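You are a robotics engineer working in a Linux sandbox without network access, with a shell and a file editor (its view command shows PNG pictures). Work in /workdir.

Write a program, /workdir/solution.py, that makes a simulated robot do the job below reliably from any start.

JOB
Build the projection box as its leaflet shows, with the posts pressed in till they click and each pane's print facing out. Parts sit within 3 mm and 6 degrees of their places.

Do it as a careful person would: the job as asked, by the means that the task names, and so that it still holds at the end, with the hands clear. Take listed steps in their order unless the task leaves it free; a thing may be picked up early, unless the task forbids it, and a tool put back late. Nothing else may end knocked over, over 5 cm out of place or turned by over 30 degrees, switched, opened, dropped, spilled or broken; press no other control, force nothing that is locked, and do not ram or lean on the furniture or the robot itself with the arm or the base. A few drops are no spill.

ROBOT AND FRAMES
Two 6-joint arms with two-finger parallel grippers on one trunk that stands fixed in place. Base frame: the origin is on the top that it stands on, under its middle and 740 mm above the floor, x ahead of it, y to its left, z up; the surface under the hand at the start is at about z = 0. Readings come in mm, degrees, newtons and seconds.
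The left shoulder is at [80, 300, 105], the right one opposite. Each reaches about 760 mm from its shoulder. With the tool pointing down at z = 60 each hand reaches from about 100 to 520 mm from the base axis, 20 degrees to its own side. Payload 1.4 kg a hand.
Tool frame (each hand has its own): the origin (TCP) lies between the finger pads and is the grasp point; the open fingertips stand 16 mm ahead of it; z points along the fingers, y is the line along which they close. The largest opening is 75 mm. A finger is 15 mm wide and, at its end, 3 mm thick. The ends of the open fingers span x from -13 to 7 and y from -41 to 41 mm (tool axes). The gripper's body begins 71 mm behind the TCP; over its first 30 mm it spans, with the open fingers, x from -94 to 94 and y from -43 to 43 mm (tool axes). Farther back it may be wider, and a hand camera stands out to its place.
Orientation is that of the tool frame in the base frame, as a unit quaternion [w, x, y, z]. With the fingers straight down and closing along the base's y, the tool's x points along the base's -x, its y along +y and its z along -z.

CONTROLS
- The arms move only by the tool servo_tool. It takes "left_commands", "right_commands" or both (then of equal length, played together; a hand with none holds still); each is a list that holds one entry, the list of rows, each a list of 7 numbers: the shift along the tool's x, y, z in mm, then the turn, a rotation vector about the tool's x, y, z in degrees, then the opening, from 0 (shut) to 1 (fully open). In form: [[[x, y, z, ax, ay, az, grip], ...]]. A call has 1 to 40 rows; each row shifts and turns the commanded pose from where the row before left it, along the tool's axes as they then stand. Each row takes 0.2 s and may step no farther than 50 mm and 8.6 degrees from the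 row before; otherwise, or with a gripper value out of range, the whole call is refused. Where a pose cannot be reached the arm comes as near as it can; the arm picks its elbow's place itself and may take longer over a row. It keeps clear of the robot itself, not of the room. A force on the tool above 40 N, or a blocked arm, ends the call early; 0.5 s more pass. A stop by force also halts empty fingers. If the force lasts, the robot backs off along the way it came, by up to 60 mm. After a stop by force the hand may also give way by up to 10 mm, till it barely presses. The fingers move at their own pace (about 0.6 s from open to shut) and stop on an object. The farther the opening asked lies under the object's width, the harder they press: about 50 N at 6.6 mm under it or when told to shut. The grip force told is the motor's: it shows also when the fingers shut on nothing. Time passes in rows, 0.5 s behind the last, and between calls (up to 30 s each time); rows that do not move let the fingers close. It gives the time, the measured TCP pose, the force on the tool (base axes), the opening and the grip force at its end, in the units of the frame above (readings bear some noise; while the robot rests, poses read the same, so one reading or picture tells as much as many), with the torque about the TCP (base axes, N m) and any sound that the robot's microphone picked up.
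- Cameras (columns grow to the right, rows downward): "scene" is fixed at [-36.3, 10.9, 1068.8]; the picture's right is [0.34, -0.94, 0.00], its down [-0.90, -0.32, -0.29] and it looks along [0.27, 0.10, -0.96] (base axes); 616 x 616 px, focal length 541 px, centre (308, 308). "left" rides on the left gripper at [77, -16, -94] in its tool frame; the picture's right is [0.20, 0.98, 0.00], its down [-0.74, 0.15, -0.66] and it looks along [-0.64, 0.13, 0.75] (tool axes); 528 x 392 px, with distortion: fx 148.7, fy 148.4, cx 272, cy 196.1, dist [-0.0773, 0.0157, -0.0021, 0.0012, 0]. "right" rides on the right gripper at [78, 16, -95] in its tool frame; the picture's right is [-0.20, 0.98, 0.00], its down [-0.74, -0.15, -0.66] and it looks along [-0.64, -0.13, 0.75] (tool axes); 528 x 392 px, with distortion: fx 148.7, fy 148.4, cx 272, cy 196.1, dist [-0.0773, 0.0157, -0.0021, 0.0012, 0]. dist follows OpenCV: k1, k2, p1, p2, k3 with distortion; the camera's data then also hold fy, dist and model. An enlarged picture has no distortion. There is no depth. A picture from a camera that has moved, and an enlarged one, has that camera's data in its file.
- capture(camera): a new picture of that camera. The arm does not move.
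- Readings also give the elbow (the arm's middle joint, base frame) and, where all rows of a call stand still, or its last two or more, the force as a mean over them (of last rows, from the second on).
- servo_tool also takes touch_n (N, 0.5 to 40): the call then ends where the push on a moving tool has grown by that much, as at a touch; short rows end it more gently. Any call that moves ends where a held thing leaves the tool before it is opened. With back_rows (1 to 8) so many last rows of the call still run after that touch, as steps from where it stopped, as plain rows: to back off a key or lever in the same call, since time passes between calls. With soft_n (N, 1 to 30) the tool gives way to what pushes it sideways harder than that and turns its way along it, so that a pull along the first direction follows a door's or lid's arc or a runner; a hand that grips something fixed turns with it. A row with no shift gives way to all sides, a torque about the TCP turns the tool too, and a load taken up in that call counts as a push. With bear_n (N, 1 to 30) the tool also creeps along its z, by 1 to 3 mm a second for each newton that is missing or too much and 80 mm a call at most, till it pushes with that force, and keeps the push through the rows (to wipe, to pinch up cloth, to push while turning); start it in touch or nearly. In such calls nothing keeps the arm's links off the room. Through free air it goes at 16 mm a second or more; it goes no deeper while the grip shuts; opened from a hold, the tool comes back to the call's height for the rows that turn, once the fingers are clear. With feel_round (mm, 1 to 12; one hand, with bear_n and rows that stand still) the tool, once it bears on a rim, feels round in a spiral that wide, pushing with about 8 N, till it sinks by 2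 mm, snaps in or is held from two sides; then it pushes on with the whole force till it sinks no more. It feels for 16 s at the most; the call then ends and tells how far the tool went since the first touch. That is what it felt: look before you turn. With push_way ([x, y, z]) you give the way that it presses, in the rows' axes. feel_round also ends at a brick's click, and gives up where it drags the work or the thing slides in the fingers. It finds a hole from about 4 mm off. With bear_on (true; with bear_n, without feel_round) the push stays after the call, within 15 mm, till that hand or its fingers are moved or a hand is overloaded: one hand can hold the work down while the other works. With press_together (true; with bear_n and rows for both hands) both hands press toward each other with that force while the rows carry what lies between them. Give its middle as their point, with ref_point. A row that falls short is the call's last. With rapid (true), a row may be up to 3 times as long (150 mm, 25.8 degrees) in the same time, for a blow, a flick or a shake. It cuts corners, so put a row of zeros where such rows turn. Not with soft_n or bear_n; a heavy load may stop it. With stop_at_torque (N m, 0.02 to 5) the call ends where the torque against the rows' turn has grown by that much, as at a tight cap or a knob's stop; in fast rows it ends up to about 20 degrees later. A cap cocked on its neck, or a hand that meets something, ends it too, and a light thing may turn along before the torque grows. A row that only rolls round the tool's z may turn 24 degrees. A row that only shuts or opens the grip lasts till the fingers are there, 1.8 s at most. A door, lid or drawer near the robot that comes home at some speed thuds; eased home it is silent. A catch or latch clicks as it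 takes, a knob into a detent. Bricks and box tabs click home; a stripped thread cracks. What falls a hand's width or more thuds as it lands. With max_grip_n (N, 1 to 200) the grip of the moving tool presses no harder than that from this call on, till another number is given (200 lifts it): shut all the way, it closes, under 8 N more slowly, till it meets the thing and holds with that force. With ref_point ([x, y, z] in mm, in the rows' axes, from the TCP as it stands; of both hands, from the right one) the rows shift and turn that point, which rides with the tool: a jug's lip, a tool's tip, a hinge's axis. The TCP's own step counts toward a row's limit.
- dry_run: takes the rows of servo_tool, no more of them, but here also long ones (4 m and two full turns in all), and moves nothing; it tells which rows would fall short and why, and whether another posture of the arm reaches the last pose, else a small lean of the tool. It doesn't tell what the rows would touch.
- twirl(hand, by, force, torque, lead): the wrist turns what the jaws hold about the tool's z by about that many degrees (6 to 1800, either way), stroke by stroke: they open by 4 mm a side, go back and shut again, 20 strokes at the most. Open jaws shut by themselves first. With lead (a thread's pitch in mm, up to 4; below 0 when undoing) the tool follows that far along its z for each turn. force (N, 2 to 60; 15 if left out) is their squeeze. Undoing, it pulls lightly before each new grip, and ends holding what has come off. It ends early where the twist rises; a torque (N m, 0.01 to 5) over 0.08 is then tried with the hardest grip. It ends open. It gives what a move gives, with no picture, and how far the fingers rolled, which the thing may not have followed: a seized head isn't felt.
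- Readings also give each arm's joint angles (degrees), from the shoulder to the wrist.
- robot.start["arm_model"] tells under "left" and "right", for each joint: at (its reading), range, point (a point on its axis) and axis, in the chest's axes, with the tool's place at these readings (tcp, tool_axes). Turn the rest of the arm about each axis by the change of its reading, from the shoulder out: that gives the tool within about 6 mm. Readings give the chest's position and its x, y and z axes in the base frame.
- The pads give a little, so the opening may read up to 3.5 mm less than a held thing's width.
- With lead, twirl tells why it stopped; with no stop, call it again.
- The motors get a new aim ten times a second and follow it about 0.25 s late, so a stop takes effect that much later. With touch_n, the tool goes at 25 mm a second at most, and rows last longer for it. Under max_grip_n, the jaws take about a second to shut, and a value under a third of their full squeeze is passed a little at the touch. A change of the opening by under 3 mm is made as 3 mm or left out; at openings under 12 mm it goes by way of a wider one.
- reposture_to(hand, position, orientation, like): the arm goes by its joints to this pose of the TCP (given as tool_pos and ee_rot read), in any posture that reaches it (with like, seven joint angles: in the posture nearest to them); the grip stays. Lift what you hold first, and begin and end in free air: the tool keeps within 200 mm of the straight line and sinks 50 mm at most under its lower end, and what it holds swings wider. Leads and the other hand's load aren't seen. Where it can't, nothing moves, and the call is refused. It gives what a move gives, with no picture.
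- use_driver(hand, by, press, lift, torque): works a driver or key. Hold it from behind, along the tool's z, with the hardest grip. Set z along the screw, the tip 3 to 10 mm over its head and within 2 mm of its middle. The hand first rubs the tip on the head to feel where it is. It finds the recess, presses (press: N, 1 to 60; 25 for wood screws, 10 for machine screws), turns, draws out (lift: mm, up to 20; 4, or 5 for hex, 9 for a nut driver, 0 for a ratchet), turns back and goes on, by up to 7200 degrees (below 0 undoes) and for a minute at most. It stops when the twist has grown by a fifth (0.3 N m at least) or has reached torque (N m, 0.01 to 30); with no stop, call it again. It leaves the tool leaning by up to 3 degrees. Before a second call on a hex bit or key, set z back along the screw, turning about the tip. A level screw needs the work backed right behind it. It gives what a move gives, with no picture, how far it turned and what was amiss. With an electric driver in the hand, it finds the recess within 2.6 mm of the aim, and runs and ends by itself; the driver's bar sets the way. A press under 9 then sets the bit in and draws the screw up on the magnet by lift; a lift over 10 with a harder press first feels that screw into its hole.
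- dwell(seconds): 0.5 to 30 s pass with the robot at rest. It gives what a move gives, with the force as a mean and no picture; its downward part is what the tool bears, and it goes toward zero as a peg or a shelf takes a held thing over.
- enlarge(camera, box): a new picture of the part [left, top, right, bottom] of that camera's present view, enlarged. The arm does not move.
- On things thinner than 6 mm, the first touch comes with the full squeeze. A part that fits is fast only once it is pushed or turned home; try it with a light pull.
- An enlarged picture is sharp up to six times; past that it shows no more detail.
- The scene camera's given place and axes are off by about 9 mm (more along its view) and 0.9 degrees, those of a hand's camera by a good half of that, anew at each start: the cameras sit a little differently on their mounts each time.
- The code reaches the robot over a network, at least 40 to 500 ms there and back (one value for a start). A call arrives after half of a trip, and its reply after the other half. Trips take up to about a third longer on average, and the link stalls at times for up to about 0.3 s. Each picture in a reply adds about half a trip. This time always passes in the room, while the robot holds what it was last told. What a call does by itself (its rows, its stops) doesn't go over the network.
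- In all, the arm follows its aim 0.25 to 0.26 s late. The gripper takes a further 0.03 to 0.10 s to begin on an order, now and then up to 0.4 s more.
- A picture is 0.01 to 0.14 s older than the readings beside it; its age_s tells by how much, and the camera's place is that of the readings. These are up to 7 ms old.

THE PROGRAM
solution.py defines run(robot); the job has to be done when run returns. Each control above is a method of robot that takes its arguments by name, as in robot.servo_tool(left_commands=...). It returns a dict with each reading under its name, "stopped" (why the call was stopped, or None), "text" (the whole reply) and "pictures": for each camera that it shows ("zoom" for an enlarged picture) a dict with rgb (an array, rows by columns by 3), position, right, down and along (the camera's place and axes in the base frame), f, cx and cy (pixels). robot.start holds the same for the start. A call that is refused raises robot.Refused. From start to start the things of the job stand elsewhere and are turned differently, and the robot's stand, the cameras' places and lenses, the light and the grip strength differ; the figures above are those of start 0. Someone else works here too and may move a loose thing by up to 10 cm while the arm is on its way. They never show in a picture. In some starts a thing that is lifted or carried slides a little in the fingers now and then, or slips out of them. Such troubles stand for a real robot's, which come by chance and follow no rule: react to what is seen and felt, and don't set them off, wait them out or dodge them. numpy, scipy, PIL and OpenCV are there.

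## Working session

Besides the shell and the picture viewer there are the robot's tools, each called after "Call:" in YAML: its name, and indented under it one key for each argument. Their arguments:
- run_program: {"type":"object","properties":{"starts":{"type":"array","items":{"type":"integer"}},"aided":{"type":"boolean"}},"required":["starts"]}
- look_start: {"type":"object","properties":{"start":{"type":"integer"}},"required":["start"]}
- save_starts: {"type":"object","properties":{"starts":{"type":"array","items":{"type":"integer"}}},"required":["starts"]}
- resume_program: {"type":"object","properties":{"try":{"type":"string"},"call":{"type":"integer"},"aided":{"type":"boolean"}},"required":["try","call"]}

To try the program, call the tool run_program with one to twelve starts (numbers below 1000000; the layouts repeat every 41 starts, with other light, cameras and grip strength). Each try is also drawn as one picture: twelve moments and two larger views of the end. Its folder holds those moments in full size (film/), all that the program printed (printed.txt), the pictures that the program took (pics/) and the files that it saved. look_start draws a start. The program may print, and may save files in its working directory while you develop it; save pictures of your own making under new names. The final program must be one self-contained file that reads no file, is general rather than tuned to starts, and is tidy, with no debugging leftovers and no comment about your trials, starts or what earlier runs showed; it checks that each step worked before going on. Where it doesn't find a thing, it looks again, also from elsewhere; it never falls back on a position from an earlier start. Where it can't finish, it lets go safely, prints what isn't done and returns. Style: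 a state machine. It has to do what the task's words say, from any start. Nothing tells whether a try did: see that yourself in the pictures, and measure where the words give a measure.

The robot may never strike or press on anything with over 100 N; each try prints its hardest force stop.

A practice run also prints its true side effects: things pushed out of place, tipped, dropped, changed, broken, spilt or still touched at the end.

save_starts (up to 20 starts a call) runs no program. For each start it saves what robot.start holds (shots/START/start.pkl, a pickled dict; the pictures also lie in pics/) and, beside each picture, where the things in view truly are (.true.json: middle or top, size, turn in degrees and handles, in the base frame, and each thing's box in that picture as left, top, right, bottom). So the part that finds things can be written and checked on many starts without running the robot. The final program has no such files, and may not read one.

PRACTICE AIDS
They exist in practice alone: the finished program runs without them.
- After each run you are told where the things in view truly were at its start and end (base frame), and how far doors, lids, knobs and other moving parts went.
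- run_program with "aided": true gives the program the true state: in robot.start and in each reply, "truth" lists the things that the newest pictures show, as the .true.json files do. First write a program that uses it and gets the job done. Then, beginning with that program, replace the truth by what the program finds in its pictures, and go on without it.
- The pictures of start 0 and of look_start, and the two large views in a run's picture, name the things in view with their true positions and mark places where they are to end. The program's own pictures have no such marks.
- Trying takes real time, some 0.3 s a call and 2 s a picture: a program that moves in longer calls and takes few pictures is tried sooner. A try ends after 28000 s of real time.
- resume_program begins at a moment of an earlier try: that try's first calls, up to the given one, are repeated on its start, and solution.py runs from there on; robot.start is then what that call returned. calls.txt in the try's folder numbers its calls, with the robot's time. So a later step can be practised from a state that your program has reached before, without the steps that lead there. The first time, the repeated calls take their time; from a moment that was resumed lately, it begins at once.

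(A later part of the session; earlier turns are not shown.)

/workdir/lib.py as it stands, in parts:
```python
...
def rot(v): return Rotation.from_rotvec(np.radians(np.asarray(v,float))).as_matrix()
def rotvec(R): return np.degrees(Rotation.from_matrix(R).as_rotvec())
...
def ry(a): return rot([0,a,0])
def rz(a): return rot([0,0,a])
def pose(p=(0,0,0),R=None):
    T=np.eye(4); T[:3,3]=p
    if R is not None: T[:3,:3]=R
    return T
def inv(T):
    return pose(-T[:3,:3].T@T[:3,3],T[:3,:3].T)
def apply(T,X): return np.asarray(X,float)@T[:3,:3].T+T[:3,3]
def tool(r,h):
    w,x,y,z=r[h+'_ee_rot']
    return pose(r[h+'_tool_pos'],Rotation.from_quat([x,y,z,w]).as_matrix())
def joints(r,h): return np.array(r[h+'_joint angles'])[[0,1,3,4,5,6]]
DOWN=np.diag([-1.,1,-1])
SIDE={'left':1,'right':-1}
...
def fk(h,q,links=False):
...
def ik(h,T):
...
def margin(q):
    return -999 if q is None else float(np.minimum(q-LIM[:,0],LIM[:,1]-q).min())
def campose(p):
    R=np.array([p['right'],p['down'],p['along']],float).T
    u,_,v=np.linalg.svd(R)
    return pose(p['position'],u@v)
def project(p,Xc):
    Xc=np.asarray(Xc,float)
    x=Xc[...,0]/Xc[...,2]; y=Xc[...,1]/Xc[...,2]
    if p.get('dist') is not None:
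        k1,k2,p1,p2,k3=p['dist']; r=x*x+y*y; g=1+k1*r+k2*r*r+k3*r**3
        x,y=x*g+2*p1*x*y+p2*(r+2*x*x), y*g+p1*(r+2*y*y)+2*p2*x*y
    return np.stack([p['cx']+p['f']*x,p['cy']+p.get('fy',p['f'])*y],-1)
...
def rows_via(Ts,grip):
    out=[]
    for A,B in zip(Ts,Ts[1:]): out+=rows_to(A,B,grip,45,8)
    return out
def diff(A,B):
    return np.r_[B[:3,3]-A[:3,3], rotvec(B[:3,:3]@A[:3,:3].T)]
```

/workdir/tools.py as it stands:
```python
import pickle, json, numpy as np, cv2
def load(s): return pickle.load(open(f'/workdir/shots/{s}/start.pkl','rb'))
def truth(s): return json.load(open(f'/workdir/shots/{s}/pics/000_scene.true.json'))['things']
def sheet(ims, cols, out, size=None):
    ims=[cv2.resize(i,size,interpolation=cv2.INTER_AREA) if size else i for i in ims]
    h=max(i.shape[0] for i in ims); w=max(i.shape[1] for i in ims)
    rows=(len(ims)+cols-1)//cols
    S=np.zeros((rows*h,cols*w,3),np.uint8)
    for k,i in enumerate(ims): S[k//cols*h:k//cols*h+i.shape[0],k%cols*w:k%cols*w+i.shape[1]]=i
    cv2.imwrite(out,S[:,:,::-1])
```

Call:
run_program:
  starts: [2]
  aided: true

```text
start 2: the program ran to its end; ended at 67 s after 71 calls; force stops 0; side effects: none; picture: runs/007_start2/film.png
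truly, at the start (base frame, mm): projection base middle [281.0, 103.0, 15.0], turned 101.0 degrees; orange step block middle [197.0, 561.0, 35.0], turned 108.0 degrees; orange round boss middle [203.0, 419.0, 28.0], turned -135.0 degrees; blue pane middle [298.0, -206.0, 57.0], turned -101.0 degrees; green pane middle [381.0, -223.0, 57.0], turned -101.0 degrees; yellow pane middle [425.0, 476.0, 25.0], turned 126.0 degrees; grooved post middle [227.0, -110.0, 70.0], turned -101.0 degrees; grooved post middle [215.0, -169.0, 70.0], turned -101.0 degrees; grooved post middle [203.0, -228.0, 70.0], turned -101.0 degrees; grooved post middle [191.0, -287.0, 70.0], turned -101.0 degrees; parts board middle [322.0, -221.0, 14.0], turned -101.0 degrees; parts board middle [356.0, 425.0, 13.0], turned -90.0 degrees; projection box leaflet middle [626.0, 110.0, 133.0], turned -90.0 degrees
truly, at the end (base frame, mm): projection base middle [281.0, 103.0, 15.0], turned 101.0 degrees; orange step block middle [197.0, 561.0, 35.0], turned 108.0 degrees; orange round boss middle [203.0, 419.0, 28.0], turned -135.0 degrees; blue pane middle [298.0, -206.0, 57.0], turned -101.0 degrees; green pane middle [381.0, -223.0, 57.0], turned -101.0 degrees; yellow pane middle [425.0, 476.0, 25.0], turned 126.0 degrees; grooved post middle [227.0, -110.0, 70.0], turned -101.0 degrees; grooved post middle [215.0, -169.0, 70.0], turned -101.0 degrees; grooved post middle [203.0, -228.0, 70.0], turned -101.0 degrees; grooved post middle [191.0, -287.0, 70.0], turned -101.0 degrees; parts board middle [322.0, -221.0, 14.0], turned -101.0 degrees; parts board middle [356.0, 425.0, 13.0], turned -90.0 degrees; projection box leaflet middle [626.0, 110.0, 133.0], turned -90.0 degrees
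] fk [-0.03 -0.14  0.13]
47.3 [0. 0. 0. 0. 1. 0.] -> [-1.    0.2  19.9  -0.46 -0.23 -0.23] F [-1.  1.  0.] None [] fk [-0.03 -0.14  0.03]
48.2 [0. 0. 0. 0. 1. 0.] -> [-1.3   0.3  19.9  -0.35 -0.11 -0.23] F [-3.2  1.1 -0.9] None [] fk [ 0.09  0.04 -0.05]
49.2 [0. 0. 0. 0. 1. 0.] -> [-1.1   0.3  19.5  -0.34  0.   -0.11] F [-2.4  0.3  0.3] None [] fk [0.22 0.04 0.1 ]
50.1 [ 0.  0.  0.  0. -1.  0.] -> [-1.9   0.4  16.6  -0.35  0.35 -0.22] F [2.  0.2 1.5] None [] fk [0.14 0.15 0.1 ]
51.0 [ 0.  0.  0.  0. -1.  0.] -> [-1.6   0.2  10.5  -0.34  0.46 -0.22] F [5.8 0.7 2.6] None [] fk [-0.09  0.24 -0.  ]
51.9 [ 0.  0.  0.  0. -1.  0.] -> [-1.7   0.1  11.3  -0.23 -0.46 -0.23] F [5.5 0.4 2.5] None [] fk [-0.29  0.14  0.17]
52.8 [ 0.  0.  0.  0. -1.  0.] -> [-1.1  -0.1  11.9  -0.23 -1.6  -0.23] F [ 4.7 -1.   2.1] None [] fk [-0.2   0.22 -0.03]
53.7 [0. 0. 0. 0. 0. 1.] -> [-0.7  -0.1  11.6  -0.24 -1.95 -0.23] F [6.2 0.4 1.9] None [] fk [ 0.08 -0.07  0.19]
54.6 [0. 0. 0. 0. 0. 1.] -> [-0.6   0.5  11.8  -0.24 -1.94 -0.92] F [ 2.3  0.5 -0.2] None [] fk [ 0.23 -0.01 -0.05]
55.5 [0. 0. 0. 0. 0. 1.] -> [-0.4   1.   11.8  -0.25 -1.94 -1.95] F [2.1 0.9 1.3] None [] fk [-0.02  0.01  0.14]
56.4 [0. 0. 0. 0. 0. 1.] -> [-0.5   1.9  11.8  -0.37 -1.94 -2.75] F [ 1.4 -0.3 -0.1] None [] fk [-0.15  0.3   0.14]
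57.4 [ 0.  0.  0.  0.  0. -1.] -> [-0.6   1.9  11.7  -0.26 -1.94 -2.87] F [ 3.2 -0.3  1.4] None [] fk [-0.25 -0.07 -0.09]
58.2 [ 0.  0.  0.  0.  0. -1.] -> [-0.7   1.8  11.7  -0.37 -1.94 -2.64] F [4.1 0.2 1.3] None [] fk [-0.34 -0.01 -0.09]
59.1 [ 0.  0.  0.  0.  0. -1.] -> [-1.    0.9  11.4  -0.25 -1.94 -1.72] F [5.5 0.5 1.8] None [] fk [ 0.17  0.07 -0.2 ]
60.0 [ 0.  0.  0.  0.  0. -1.] -> [-1.3   0.1  11.8  -0.24 -1.94 -0.69] F [2.7 0.3 1.4] None [] fk [-0.47 -0.17 -0.17]
61.3 [60  0  0  0  0  0] -> [-61.4    0.2   14.4   -0.23  -1.83  -0.23] F [1.9 0.3 2.1] None [] fk [-0.4  -0.26 -0.03]
62.2 [0 0 0 0 0 0] -> [-59.7    0.5   13.6   -0.24  -2.29  -0.24] F [ 2.2 -0.1  1.3] None [] fk [0.01 0.02 0.24]
63.5 [ 0 60  0  0  0  0] -> [-65.9   58.2   13.8    0.12  -2.41   1.25] F [-0.6 -0.3 -0.6] None [] fk [-0.26  0.22 -0.  ]
64.5 [0 0 0 0 0 0] -> [-66.    59.5   13.9    0.11  -2.41   0.22] F [-0.2 -0.5 -0.9] None [] fk [-0.24  0.2   0.09]
65.8 [  0 -60   0   0   0   0] -> [-61.3    3.8   11.    -0.24  -2.17  -1.27] F [ 4.  -0.1  1.6] None [] fk [ 0.02  0.25 -0.03]
67.1 [-60   0   0   0   0   0] -> [-3.7   2.   14.8  -0.12 -3.89 -0.13] F [-3.9  0.7 -3. ] None [] fk [ 0.13  0.15 -0.21]
```

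```bash
cd /workdir; cat $(ls -d runs/* | tail -1)/printed.txt
```

```text
/workdir/runs/007_start2 ['.link', 'solution.py', 'printed.txt', 'pics']
0.8 [0 0 0 0 0 0] -> [ 0.    0.3   0.    0.11  0.11 -0.  ] F [ 0.5  0.2 -0.6] None [] fk [0.12 0.06 0.38]
t: 0.8
left_tool_pos: [396.9, 293.9, 129.6]
left_ee_rot: [-0.002, -0.001, 1.0, -0.005]
left_ft_force: [0.0, 0.3, 0.1]
left_mean force: [0.19, -0.03, 0.18]
left_wrist_torque: [-0.01, -0.01, 0.01]
left_width: 75.0
left_finger_force: 0.0
left_joint angles: [0.7, 24.9, 0.0, 73.1, 82.3, 89.4, 0.8]
left_elbow: [190.9, 298.0, 344.0]
right_tool_pos: [399.1, -294.7, 127.3]
right_ee_rot: [-0.01, 0.002, 1.0, 0.005]
right_ft_force: [0.5, 0.2, -0.6]
right_mean force: [0.07, -0.41, 0.02]
right_wrist_torque: [-0.01, -0.02, 0.04]
right_width: 75.0
right_finger_force: 0.1
right_joint angles: [0.5, 26.2, 0.0, 72.0, 82.9, 89.4, 0.7]
right_elbow: [195.9, -299.0, 341.9]
right joints allow a turn about the tool's z of: [120.0, -120.0]
chest position: [-0.2, -0.1, 105.0]
chest axes: [[1.0, 0.0, 0.0], [0.0, 1.0, 0.0], [0.0, 0.0, 1.0]]
1.7 [0 0 0 0 0 0] -> [ 0.    0.3   0.    0.11  0.11 -0.  ] F [ 1.2 -0.4 -0.8] None [] fk [0.12 0.06 0.38]
2.7 [  0   0 -20   0   0   0] -> [ 1.7   0.2  20.7   0.11 -1.26 -0.01] F [-4.7 -0.1 -2.2] None [] fk [-0.12 -0.05  0.13]
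3.6 [0 0 0 0 0 0] -> [-1.5   0.4  20.9   0.11 -0.34 -0.  ] F [-4.8 -0.1 -2.7] None [] fk [-0.04  0.17  0.26]
5.3 [0 0 0 0 0 0] -> [-1.4   0.4  20.9   0.11 -0.46 -0.  ] F [-5.1  0.4 -2.3] None [] fk [-0.28  0.17 -0.1 ]
6.2 [1. 0. 0. 0. 0. 0.] -> [-1.2   0.8  20.9   0.11 -0.46  0.11] F [-3.4 -0.3 -2.2] None [] fk [-0.07 -0.02 -0.1 ]
7.1 [1. 0. 0. 0. 0. 0.] -> [-1.1   0.6  20.7   0.11 -0.46  0.11] F [-3.  -0.3 -0.4] None [] fk [ 0.03 -0.22 -0.3 ]
8.1 [1. 0. 0. 0. 0. 0.] -> [-1.    0.8  20.6   0.11 -0.46  0.11] F [-0.7 -0.1 -0.9] None [] fk [-0.29 -0.02 -0.31]
9.0 [1. 0. 0. 0. 0. 0.] -> [-0.8   0.8  20.5   0.11 -0.46  0.11] F [ 2.1 -0.5  1.2] None [] fk [-0.17 -0.02  0.14]
9.9 [1. 0. 0. 0. 0. 0.] -> [-0.8   0.8  20.4   0.11 -0.46  0.11] F [ 2.1 -0.1  0.3] None [] fk [-0.17 -0.02  0.04]
10.8 [1. 0. 0. 0. 0. 0.] -> [-1.3   0.6  19.5   0.12 -0.23  0.11] F [3.7 0.6 2.8] None [] fk [ 0.35 -0.21  0.19]
11.7 [-1.  0.  0.  0.  0.  0.] -> [-1.5   0.6  19.4   0.12 -0.12  0.11] F [ 3.1 -1.   2.1] None [] fk [ 0.15 -0.21  0.09]
12.6 [-1.  0.  0.  0.  0.  0.] -> [-1.6   0.5  19.4   0.12 -0.12  0.11] F [ 2.3 -0.3  1.4] None [] fk [ 0.05 -0.31  0.09]
13.5 [-1.  0.  0.  0.  0.  0.] -> [-1.8   0.3  19.6   0.11 -0.11 -0.  ] F [-0.7  0.3  0. ] None [] fk [-0.08  0.08 -0.26]
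14.4 [-1.  0.  0.  0.  0.  0.] -> [-2.    0.2  20.1   0.11 -0.11 -0.  ] F [-2.6 -0.2 -1.2] None [] fk [ 0.13 -0.02  0.16]
15.3 [-1.  0.  0.  0.  0.  0.] -> [-2.    0.1  20.2  -0.   -0.11 -0.  ] F [-3.6  0.6 -1.8] None [] fk [ 0.13 -0.12  0.26]
16.2 [-1.  0.  0.  0.  0.  0.] -> [-2.1   0.1  20.4   0.11 -0.11 -0.  ] F [-4.7  0.2 -3. ] None [] fk [ 0.03 -0.12  0.46]
17.1 [0. 1. 0. 0. 0. 0.] -> [-2.1   0.9  20.2   0.12 -0.23  0.11] F [-4.6  0.  -3.7] None [] fk [-0.29  0.09 -0.09]
18.0 [0. 1. 0. 0. 0. 0.] -> [-2.    1.1  20.2   0.12 -0.23  0.23] F [-5.5 -0.7 -3.2] None [] fk [-0.18 -0.3  -0.09]
19.0 [0. 1. 0. 0. 0. 0.] -> [-1.9   1.3  20.3   0.12 -0.23  0.23] F [-4.7 -0.5 -2. ] None [] fk [-0.08 -0.1   0.01]
19.9 [0. 1. 0. 0. 0. 0.] -> [-1.5   1.5  20.4   0.12 -0.23  0.23] F [-3.8 -0.2 -1.7] None [] fk [-0.02  0.1  -0.24]
20.8 [0. 1. 0. 0. 0. 0.] -> [-1.5   2.4  20.6   0.12 -0.23  0.23] F [-4.5 -0.6 -3.5] None [] fk [-0.01  0.25 -0.05]
21.7 [0. 1. 0. 0. 0. 0.] -> [-1.5   3.5  20.4   0.12 -0.23  0.11] F [-4.4 -0.2 -1.3] None [] fk [-0.06  0.02  0.31]
22.6 [ 0. -1.  0.  0.  0.  0.] -> [-1.5   3.6  20.4   0.12 -0.23  0.11] F [-3.3 -0.4 -1.9] None [] fk [-0.06  0.12  0.31]
23.5 [ 0. -1.  0.  0.  0.  0.] -> [-1.5   3.4  20.5   0.12 -0.23  0.11] F [-4.7 -0.1 -1.9] None [] fk [-0.06 -0.08  0.41]
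24.4 [ 0. -1.  0.  0.  0.  0.] -> [-1.5   2.9  20.6   0.11 -0.23 -0.  ] F [-1.3  0.2 -1.2] None [] fk [-0.07  0.01  0.51]
25.3 [ 0. -1.  0.  0.  0.  0.] -> [-1.4   2.7  20.6   0.11 -0.23 -0.  ] F [-1.5 -0.1 -1.4] None [] fk [ 0.03 -0.19  0.51]
26.2 [ 0. -1.  0.  0.  0.  0.] -> [-1.3   2.3  20.5   0.11 -0.34 -0.12] F [-2.1  0.6 -1.1] None [] fk [ 0.11 -0.    0.41]
27.1 [ 0. -1.  0.  0.  0.  0.] -> [-1.3   2.1  20.6  -0.   -0.34 -0.12] F [-3.9 -0.5 -2.2] None [] fk [-0.23 -0.21  0.16]
28.2 [0. 0. 1. 0. 0. 0.] -> [-1.2   2.   20.6  -0.   -0.34 -0.12] F [-2.9 -0.1 -0.8] None [] fk [-0.13 -0.31  0.16]
29.1 [0. 0. 1. 0. 0. 0.] -> [-1.1   1.9  20.5  -0.   -0.34 -0.23] F [-1.6  0.6  0.9] None [] fk [-0.04  0.18  0.06]
30.0 [0. 0. 1. 0. 0. 0.] -> [-1.1   1.9  20.4  -0.   -0.34 -0.23] F [-1.3  1.   0.1] None [] fk [-0.04  0.18 -0.04]
30.9 [0. 0. 1. 0. 0. 0.] -> [-1.1   1.8  20.3  -0.   -0.34 -0.23] F [-0.5 -0.3  1.1] None [] fk [-0.04  0.08 -0.14]
31.8 [0. 0. 1. 0. 0. 0.] -> [-0.7   1.4  20.2  -0.   -0.34 -0.23] F [1.  1.1 1.6] None [] fk [ 0.28 -0.32  0.19]
32.7 [0. 0. 1. 0. 0. 0.] -> [ 0.2   1.6  19.6  -0.   -0.57 -0.23] F [0.3 1.5 2. ] None [] fk [ 0.35 -0.13 -0.25]
33.6 [ 0.  0. -1.  0.  0.  0.] -> [ 0.3   1.5  19.2  -0.   -0.57 -0.23] F [1.2 0.3 2.1] None [] fk [ 0.37 -0.23 -0.21]
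34.5 [ 0.  0. -1.  0.  0.  0.] -> [ 0.2   1.5  19.2  -0.   -0.57 -0.23] F [0.2 1.  0.8] None [] fk [ 0.27 -0.23 -0.21]
35.4 [ 0.  0. -1.  0.  0.  0.] -> [ 0.2   1.5  19.3  -0.   -0.57 -0.23] F [-2.   0.3  0.1] None [] fk [ 0.27 -0.23 -0.11]
36.3 [ 0.  0. -1.  0.  0.  0.] -> [ 0.1   1.5  19.4   0.11 -0.57 -0.23] F [-3.8  0.5 -1.4] None [] fk [-0.17 -0.23 -0.37]
37.3 [ 0.  0. -1.  0.  0.  0.] -> [ 0.    1.5  19.5   0.11 -0.57 -0.23] F [-3.6  0.  -1.8] None [] fk [ 0.15 -0.23 -0.35]
38.1 [ 0.  0. -1.  0.  0.  0.] -> [-0.8   1.5  20.   -0.   -0.34 -0.23] F [-3.9 -0.4 -2.6] None [] fk [ 0.18 -0.22 -0.01]
39.1 [0. 0. 0. 1. 0. 0.] -> [-1.3   1.1  20.2  -0.23 -0.23 -0.11] F [-3.8 -1.1 -2.5] None [] fk [0.09 0.26 0.12]
40.0 [0. 0. 0. 1. 0. 0.] -> [-1.2  -0.5  19.9  -1.15 -0.23  0.01] F [-3.3 -0.3 -1.5] None [] fk [ 0.17  0.38 -0.18]
40.9 [0. 0. 0. 1. 0. 0.] -> [-1.2  -1.4  20.   -2.18 -0.23  0.25] F [-3.8 -0.4 -1.3] None [] fk [ 0.15 -0.42 -0.11]
41.8 [0. 0. 0. 1. 0. 0.] -> [-1.2  -0.5  20.1  -3.09 -0.34  0.48] F [-2.2 -0.6 -2.2] None [] fk [-0.24  0.19 -0.44]
42.7 [ 0.  0.  0. -1.  0.  0.] -> [-1.1  -1.2  19.9  -3.21 -0.34  0.26] F [-3.  -0.3 -1.2] None [] fk [-0.23  0.29 -0.09]
43.7 [ 0.  0.  0. -1.  0.  0.] -> [-1.1  -1.2  20.   -2.75 -0.34  0.02] F [-1.   1.  -0.9] None [] fk [-0.21  0.32  0.05]
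44.6 [ 0.  0.  0. -1.  0.  0.] -> [-1.2  -0.2  20.2  -1.61 -0.23 -0.22] F [-2.4  0.8 -1.5] None [] fk [-0.17 -0.32 -0.23]
45.5 [ 0.  0.  0. -1.  0.  0.] -> [-1.2   0.3  20.2  -0.69 -0.23 -0.34] F [-3.4  0.  -2.1] None [] fk [-0.16  0.08 -0.22]
46.4 [0. 0. 0. 0. 1. 0.] -> [-1.    0.2  20.   -0.46 -0.23 -0.23] F [-2.1 -0.5 -0.6] None [] fk [-0.03 -0.14  0.13]
47.3 [0. 0. 0. 0. 1. 0.] -> [-1.    0.2  19.9  -0.46 -0.23 -0.23] F [-1.  1.  0.] None [] fk [-0.03 -0.14  0.03]
48.2 [0. 0. 0. 0. 1. 0.] -> [-1.3   0.3  19.9  -0.35 -0.11 -0.23] F [-3.2  1.1 -0.9] None [] fk [ 0.09  0.04 -0.05]
49.2 [0. 0. 0. 0. 1. 0.] -> [-1.1   0.3  19.5  -0.34  0.   -0.11] F [-2.4  0.3  0.3] None [] fk [0.22 0.04 0.1 ]
50.1 [ 0.  0.  0.  0. -1.  0.] -> [-1.9   0.4  16.6  -0.35  0.35 -0.22] F [2.  0.2 1.5] None [] fk [0.14 0.15 0.1 ]
51.0 [ 0.  0.  0.  0. -1.  0.] -> [-1.6   0.2  10.5  -0.34  0.46 -0.22] F [5.8 0.7 2.6] None [] fk [-0.09  0.24 -0.  ]
51.9 [ 0.  0.  0.  0. -1.  0.] -> [-1.7   0.1  11.3  -0.23 -0.46 -0.23] F [5.5 0.4 2.5] None [] fk [-0.29  0.14  0.17]
52.8 [ 0.  0.  0.  0. -1.  0.] -> [-1.1  -0.1  11.9  -0.23 -1.6  -0.23] F [ 4.7 -1.   2.1] None [] fk [-0.2   0.22 -0.03]
53.7 [0. 0. 0. 0. 0. 1.] -> [-0.7  -0.1  11.6  -0.24 -1.95 -0.23] F [6.2 0.4 1.9] None [] fk [ 0.08 -0.07  0.19]
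54.6 [0. 0. 0. 0. 0. 1.] -> [-0.6   0.5  11.8  -0.24 -1.94 -0.92] F [ 2.3  0.5 -0.2] None [] fk [ 0.23 -0.01 -0.05]
55.5 [0. 0. 0. 0. 0. 1.] -> [-0.4   1.   11.8  -0.25 -1.94 -1.95] F [2.1 0.9 1.3] None [] fk [-0.02  0.01  0.14]
56.4 [0. 0. 0. 0. 0. 1.] -> [-0.5   1.9  11.8  -0.37 -1.94 -2.75] F [ 1.4 -0.3 -0.1] None [] fk [-0.15  0.3   0.14]
57.4 [ 0.  0.  0.  0.  0. -1.] -> [-0.6   1.9  11.7  -0.26 -1.94 -2.87] F [ 3.2 -0.3  1.4] None [] fk [-0.25 -0.07 -0.09]
58.2 [ 0.  0.  0.  0.  0. -1.] -> [-0.7   1.8  11.7  -0.37 -1.94 -2.64] F [4.1 0.2 1.3] None [] fk [-0.34 -0.01 -0.09]
59.1 [ 0.  0.  0.  0.  0. -1.] -> [-1.    0.9  11.4  -0.25 -1.94 -1.72] F [5.5 0.5 1.8] None [] fk [ 0.17  0.07 -0.2 ]
60.0 [ 0.  0.  0.  0.  0. -1.] -> [-1.3   0.1  11.8  -0.24 -1.94 -0.69] F [2.7 0.3 1.4] None [] fk [-0.47 -0.17 -0.17]
61.3 [60  0  0  0  0  0] -> [-61.4    0.2   14.4   -0.23  -1.83  -0.23] F [1.9 0.3 2.1] None [] fk [-0.4  -0.26 -0.03]
62.2 [0 0 0 0 0 0] -> [-59.7    0.5   13.6   -0.24  -2.29  -0.24] F [ 2.2 -0.1  1.3] None [] fk [0.01 0.02 0.24]
63.5 [ 0 60  0  0  0  0] -> [-65.9   58.2   13.8    0.12  -2.41   1.25] F [-0.6 -0.3 -0.6] None [] fk [-0.26  0.22 -0.  ]
64.5 [0 0 0 0 0 0] -> [-66.    59.5   13.9    0.11  -2.41   0.22] F [-0.2 -0.5 -0.9] None [] fk [-0.24  0.2   0.09]
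65.8 [  0 -60   0   0   0   0] -> [-61.3    3.8   11.    -0.24  -2.17  -1.27] F [ 4.  -0.1  1.6] None [] fk [ 0.02  0.25 -0.03]
67.1 [-60   0   0   0   0   0] -> [-3.7   2.   14.8  -0.12 -3.89 -0.13] F [-3.9  0.7 -3. ] None [] fk [ 0.13  0.15 -0.21]
```

```bash
cd /workdir; cat >> lib.py <<'E'

class Arm:
    def __init__(s,robot,h):
        s.robot=robot; s.h=h; s.r=robot.start; s.cmd=tool(s.r,h); s.grip=1.0
        s.mount=inv(s.cmd)@campose(robot.start['pictures'][h]) if h in robot.start.get('pictures',{}) else None
    @property
    def T(s): return tool(s.r,s.h)
    @property
    def q(s): return joints(s.r,s.h)
    @property
    def F(s): return np.array(s.r[s.h+'_ft_force'])
    def play(s,Ts,grip=None,**k):
        if grip is not None: s.grip=grip
        rows=rows_via([s.cmd]+Ts,s.grip)
        for i in range(0,len(rows),40):
            s.r=s.robot.servo_tool(**{s.h+'_commands':[rows[i:i+40]]},**k)
            if s.r['stopped']: print('STOP',s.r['stopped']); break
        s.cmd=Ts[-1]
        return s.r
    def jmove(s,T,**k):
        q0=ik(s.h,s.cmd); q1=ik(s.h,T) if T.shape==(4,4) else T
        assert margin(q1)>0,q1
        n=int(max(np.abs(q1-q0).max()/5,np.linalg.norm(fk(s.h,q1)[:3,3]-s.cmd[:3,3])/30))+2
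        return s.play([fk(s.h,q0+(q1-q0)*(1-np.cos(np.pi*(i+1)/n))/2) for i in range(n)]+[fk(s.h,q1)]*1,**k)
    def line(s,T,step=10,**k):
        A=s.cmd; d=diff(A,T); n=int(max(np.linalg.norm(d[:3])/step,np.linalg.norm(d[3:])/4))+1
        return s.play([pose(A[:3,3]+d[:3]*(i+1)/n,rot(d[3:]*(i+1)/n)@A[:3,:3]) for i in range(n)],**k)
    def lookpose(s,X,dist,pitch,az=None,roll=0):
        X=np.array(X,float)
        if az is None: az=np.degrees(np.arctan2(X[1]-300*SIDE[s.h],X[0]-60))
        R=rz(az)@ry(-pitch)@DOWN@rz(roll)
        C=pose((0,0,0),R)@s.mount
        d=R@np.array([-0.3,0,1])/np.hypot(.3,1)
        return pose(X-dist*d-C[:3,3],R)
def zoom(robot,p,cam,X,R):
    Xc=apply(inv(campose(p)),X); 
    pts=project(p,Xc+R*np.array([[1,0,0],[-1,0,0],[0,1,0],[0,-1,0]]))
    c=project(p,Xc); h=max(np.abs(pts-c).max(),20); H,W=p['rgb'].shape[:2]
    box=[int(max(0,c[0]-h)),int(max(0,c[1]-h)),int(min(W,c[0]+h)),int(min(H,c[1]+h))]
    r=robot.enlarge(camera=cam,box=box)
    return r['pictures']['zoom']
def find(r,name): return [t for t in r['truth'] if t['name']==name]
E
python3 -c "
from lib import *; from tools import *
for s in range(6):
  d=load(s)
  for h in ['left','right']:
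    M=inv(tool(d,h))@campose(d['pictures'][h]); print(h,M[:3,3],rotvec(M[:3,:3]))
class R: start=load(2)
a=Arm(R,'left')
for X,dist,pitch in [((281,103,16),250,20),((281,103,16),200,30),((197,561,35),200,20),((203,419,28),180,20),((425,476,25),230,30)]:
    T=a.lookpose(X,dist,pitch); print(T[:3,3],ik('left',T))
a=Arm(R,'right')
for X,dist,pitch in [((227,-110,100),200,20),((298,-206,80),220,30),((281,103,16),250,50)]:
    T=a.lookpose(X,dist,pitch); print(T[:3,3],ik('right',T))
"

```

```text
left [ 75.96 -15.41 -92.89] [-34.34 -28.01  74.73]
right [ 77.33  16.25 -95.53] [-29.49 -36.2   96.76]
left [ 78.34 -15.94 -94.46] [-34.29 -28.12  74.67]
right [ 78.16  15.78 -95.39] [-29.49 -36.19  96.74]
left [ 77.14 -16.54 -94.73] [-34.25 -27.97  74.77]
right [ 77.19  15.86 -95.3 ] [-29.53 -36.27  96.85]
left [ 78.24 -15.44 -94.84] [-34.28 -27.84  74.78]
right [ 78.53  16.05 -95.45] [-29.62 -36.09  96.86]
left [ 77.43 -15.44 -94.29] [-34.27 -28.06  74.83]
right [ 77.67  16.59 -95.64] [-29.41 -36.32  96.87]
left [ 77.25 -16.44 -94.48] [-34.37 -28.    74.86]
right [ 77.34  15.75 -95.34] [-29.53 -36.17  96.94]
[258.78 144.97 153.81] [ 37.7  -12.87 109.27  63.65  88.63  -3.77]
[268.58 136.23 109.7 ] [ 37.41 -19.59 126.5   43.16  87.85  -3.73]
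[175.55 555.73 132.72] [-65.88  -7.03 109.29  57.77  88.78  -3.36]
[190.36 430.   109.69] [-45.4  -29.09 129.47  59.71  88.08  -5.29]
[369.89 467.79 139.27] [-28.83  -0.39 104.06  46.37  88.46  -2.67]
[ 229.41 -131.28  197.2 ] [ 44.62 -13.59  99.7   73.93  88.61  -3.82]
[ 261.41 -237.51  186.94] [ 16.07 -29.35 114.14  65.33  87.26  -4.75]
[243.47   1.56 112.76] [ 57.68 -14.89 132.21  12.73  87.26  -2.3 ]
```

```bash
cd /workdir; cat > solution.py <<'E'
import sys, os
sys.path.insert(0,'/workdir')
from lib import *
def run(robot):
    L=Arm(robot,'left'); R=Arm(robot,'right'); out=[]
    def look(a,X,dist,pitch,rad,az=None,roll=0,tag=''):
        T=a.lookpose(X,dist,pitch,az,roll)
        if margin(ik(a.h,T))<1: print('skip',tag); return
        a.jmove(T); 
        r=robot.capture(camera=a.h); p=r['pictures'][a.h]
        z=zoom(robot,p,a.h,X,rad)
        out.append(dict(tag=tag,h=a.h,r={k:v for k,v in a.r.items() if k!='pictures'},p=p,z=z,cmd=a.cmd))
        print(tag,diff(T,a.T),a.q,z['rgb'].shape,z['f'])
    R.line(pose(R.cmd[:3,3]+[0,0,60],ry(-25)@R.cmd[:3,:3]))
    L.line(pose(L.cmd[:3,3]+[0,0,60],ry(-25)@L.cmd[:3,:3]))
    look(L,(425,476,25),280,30,120,tag='Y')
    look(L,(197,561,35),220,20,60,tag='blk')
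    look(L,(203,419,28),200,20,40,tag='boss')
    for dist,pitch,az,roll in [(300,20,None,0),(300,35,None,0),(260,10,None,0),(300,25,-10,0),(300,25,-70,0),(280,25,None,50),(280,25,None,-50),(220,45,None,0)]:
        look(L,(281,103,16),dist,pitch,140,az,roll,tag='baseL')
    look(L,(281,103,16),200,30,50,tag='pins')
    L.jmove(np.array([-30,0,80,60,90,0.]))
    look(R,(227,-110,80),260,30,70,tag='post')
    look(R,(298,-206,70),260,40,90,tag='blue')
    look(R,(381,-223,70),260,45,90,tag='green')
    for dist,pitch,az,roll in [(330,45,None,0),(350,35,None,0),(300,55,None,0),(330,45,None,40),(330,45,None,-40)]:
        look(R,(281,103,16),dist,pitch,140,az,roll,tag='baseR')
    pickle.dump(out,open('out.pkl','wb'))
E
```

```text
(no output)
```

Call:
run_program:
  starts: [2]
  aided: true

```text
start 2: the program ran to its end; ended at 80 s after 63 calls; force stops 0; side effects: none; picture: runs/008_start2/film.png
truly, at the start (base frame, mm): projection base middle [281.0, 103.0, 15.0], turned 101.0 degrees; orange step block middle [197.0, 561.0, 35.0], turned 108.0 degrees; orange round boss middle [203.0, 419.0, 28.0], turned -135.0 degrees; blue pane middle [298.0, -206.0, 57.0], turned -101.0 degrees; green pane middle [381.0, -223.0, 57.0], turned -101.0 degrees; yellow pane middle [425.0, 476.0, 25.0], turned 126.0 degrees; grooved post middle [227.0, -110.0, 70.0], turned -101.0 degrees; grooved post middle [215.0, -169.0, 70.0], turned -101.0 degrees; grooved post middle [203.0, -228.0, 70.0], turned -101.0 degrees; grooved post middle [191.0, -287.0, 70.0], turned -101.0 degrees; parts board middle [322.0, -221.0, 14.0], turned -101.0 degrees; parts board middle [356.0, 425.0, 13.0], turned -90.0 degrees; projection box leaflet middle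 [626.0, 110.0, 133.0], turned -90.0 degrees
truly, at the end (base frame, mm): projection base middle [281.0, 103.0, 15.0], turned 101.0 degrees; orange step block middle [197.0, 561.0, 35.0], turned 108.0 degrees; orange round boss middle [203.0, 419.0, 28.0], turned -135.0 degrees; blue pane middle [298.0, -206.0, 57.0], turned -101.0 degrees; green pane middle [381.0, -223.0, 57.0], turned -101.0 degrees; yellow pane middle [425.0, 476.0, 25.0], turned 126.0 degrees; grooved post middle [227.0, -110.0, 70.0], turned -101.0 degrees; grooved post middle [215.0, -169.0, 70.0], turned -101.0 degrees; grooved post middle [203.0, -228.0, 70.0], turned -101.0 degrees; grooved post middle [191.0, -287.0, 70.0], turned -101.0 degrees; parts board middle [356.0, 425.0, 13.0], turned -90.0 degrees; parts board middle [322.0, -221.0, 14.0], turned -101.0 degrees; projection box leaflet middle [626.0, 110.0, 133.0], turned -90.0 degrees
Y [ 0.29 -2.18  0.23 -0.12  1.22  0.03] [-28.5  -6.9 102.   56.   89.1  -2.6] (393, 528, 3) 397.2
blk [ 6.3   3.55  1.44  0.24 -0.27 -0.34] [-65.2  -8.4 106.5  61.5  88.8  -3. ] (393, 528, 3) 608.5
boss [ 0.23  4.64  1.88  0.87 -0.36  1.38] [-46.4 -31.5 126.6  64.1  88.4  -5.1] (393, 528, 3) 831.3
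baseL [-0.17  2.95 -2.4  -0.15  0.21 -0.21] [ 36.3 -17.8 104.1  73.8  87.9  -5.2] (393, 528, 3) 358.3
baseL [-0.1  -0.    1.51  0.5   0.61  0.39] [ 34.2 -41.4 124.1  63.4  86.1  -5.8] (393, 528, 3) 360.7
baseL [-1.7   2.42  0.02 -0.48 -0.02 -0.21] [38.   0.3 93.5 76.  88.9 -3.8] (393, 528, 3) 311.0
baseL [ 1.68 -1.85  2.26 -0.2   0.32 -0.63] [ 55.9 -19.8 106.2  75.6 107.1  42.6] (393, 528, 3) 358.1
baseL [-3.89  1.43 -2.84  0.86  0.9   0.29] [ 22.3 -16.4 104.9  75.2  72.3 -44.8] (393, 528, 3) 364.4
baseL [ 0.33  0.25  2.24  0.2   0.81 -0.45] [ 47.3 -23.2 112.4  66.6  91.7 -45.2] (393, 528, 3) 336.9
baseL [ 1.55  0.55  2.95  0.77 -0.43 -0.7 ] [ 27.8 -27.8 117.3  66.3  84.7  36.3] (393, 528, 3) 334.2
baseL [0.57 2.03 2.63 0.04 0.66 1.23] [ 34.3 -44.2 143.8  36.2  85.3  -4.1] (393, 528, 3) 259.4
pins [ 0.42  2.17 -1.9  -0.32 -0.03 -0.21] [ 36.7 -19.9 127.2  42.7  87.2  -4.4] (393, 528, 3) 688.6
post [ 4.61  3.79  4.62  1.24 -0.47 -0.27] [ 41.2 -32.8 108.   73.8  85.9  -6. ] (393, 528, 3) 614.0
blue [-1.49 -0.94  1.04 -0.4   0.55 -0.19] [ 11.2 -48.7 122.7  67.1  83.7  -8. ] (393, 528, 3) 498.5
green [-3.6   1.27  3.04 -0.13 -0.03  0.63] [  7.3 -41.8 126.3  50.7  85.3  -4.9] (393, 528, 3) 497.7
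baseR [-2.45 -3.06 -2.65 -0.72  0.65  0.48] [ 56.6 -26.9 126.2  36.7  86.4  -3.5] (393, 528, 3) 405.3
baseR [ 0.07  0.49 -1.73  0.43 -0.27  0.37] [ 57.5 -14.4 104.9  54.   87.7  -3.4] (393, 528, 3) 420.1
baseR [-0.38 -0.1   1.73 -0.29  0.93  0.  ] [ 56.1 -32.6 143.4  15.   85.4  -2.5] (393, 528, 3) 362.0
baseR [-0.79 -0.73 -4.65 -0.19 -0.72  0.42] [ 53.1 -29.6 131.1  33.7  84.5  33.4] (393, 528, 3) 395.2
baseR [-1.2  -1.17 -4.27  0.45  0.82 -0.6 ] [ 62.4 -26.5 126.1  35.4  90.5 -38.2] (393, 528, 3) 398.7
```

```bash
cd /workdir; D=$(ls -d runs/* | tail -1); cat $D/printed.txt; python3 -c "
from tools import *
o=pickle.load(open('$D/out.pkl','rb'))
ims=[x['z']['rgb'] for x in o]
sheet(ims[:12],4,'tmp/a.png',(528,392)); sheet(ims[12:],4,'tmp/b.png',(528,392))
"
```

```text
Y [ 0.29 -2.18  0.23 -0.12  1.22  0.03] [-28.5  -6.9 102.   56.   89.1  -2.6] (393, 528, 3) 397.2
blk [ 6.3   3.55  1.44  0.24 -0.27 -0.34] [-65.2  -8.4 106.5  61.5  88.8  -3. ] (393, 528, 3) 608.5
boss [ 0.23  4.64  1.88  0.87 -0.36  1.38] [-46.4 -31.5 126.6  64.1  88.4  -5.1] (393, 528, 3) 831.3
baseL [-0.17  2.95 -2.4  -0.15  0.21 -0.21] [ 36.3 -17.8 104.1  73.8  87.9  -5.2] (393, 528, 3) 358.3
baseL [-0.1  -0.    1.51  0.5   0.61  0.39] [ 34.2 -41.4 124.1  63.4  86.1  -5.8] (393, 528, 3) 360.7
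baseL [-1.7   2.42  0.02 -0.48 -0.02 -0.21] [38.   0.3 93.5 76.  88.9 -3.8] (393, 528, 3) 311.0
baseL [ 1.68 -1.85  2.26 -0.2   0.32 -0.63] [ 55.9 -19.8 106.2  75.6 107.1  42.6] (393, 528, 3) 358.1
baseL [-3.89  1.43 -2.84  0.86  0.9   0.29] [ 22.3 -16.4 104.9  75.2  72.3 -44.8] (393, 528, 3) 364.4
baseL [ 0.33  0.25  2.24  0.2   0.81 -0.45] [ 47.3 -23.2 112.4  66.6  91.7 -45.2] (393, 528, 3) 336.9
baseL [ 1.55  0.55  2.95  0.77 -0.43 -0.7 ] [ 27.8 -27.8 117.3  66.3  84.7  36.3] (393, 528, 3) 334.2
baseL [0.57 2.03 2.63 0.04 0.66 1.23] [ 34.3 -44.2 143.8  36.2  85.3  -4.1] (393, 528, 3) 259.4
pins [ 0.42  2.17 -1.9  -0.32 -0.03 -0.21] [ 36.7 -19.9 127.2  42.7  87.2  -4.4] (393, 528, 3) 688.6
post [ 4.61  3.79  4.62  1.24 -0.47 -0.27] [ 41.2 -32.8 108.   73.8  85.9  -6. ] (393, 528, 3) 614.0
blue [-1.49 -0.94  1.04 -0.4   0.55 -0.19] [ 11.2 -48.7 122.7  67.1  83.7  -8. ] (393, 528, 3) 498.5
green [-3.6   1.27  3.04 -0.13 -0.03  0.63] [  7.3 -41.8 126.3  50.7  85.3  -4.9] (393, 528, 3) 497.7
baseR [-2.45 -3.06 -2.65 -0.72  0.65  0.48] [ 56.6 -26.9 126.2  36.7  86.4  -3.5] (393, 528, 3) 405.3
baseR [ 0.07  0.49 -1.73  0.43 -0.27  0.37] [ 57.5 -14.4 104.9  54.   87.7  -3.4] (393, 528, 3) 420.1
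baseR [-0.38 -0.1   1.73 -0.29  0.93  0.  ] [ 56.1 -32.6 143.4  15.   85.4  -2.5] (393, 528, 3) 362.0
baseR [-0.79 -0.73 -4.65 -0.19 -0.72  0.42] [ 53.1 -29.6 131.1  33.7  84.5  33.4] (393, 528, 3) 395.2
baseR [-1.2  -1.17 -4.27  0.45  0.82 -0.6 ] [ 62.4 -26.5 126.1  35.4  90.5 -38.2] (393, 528, 3) 398.7
```

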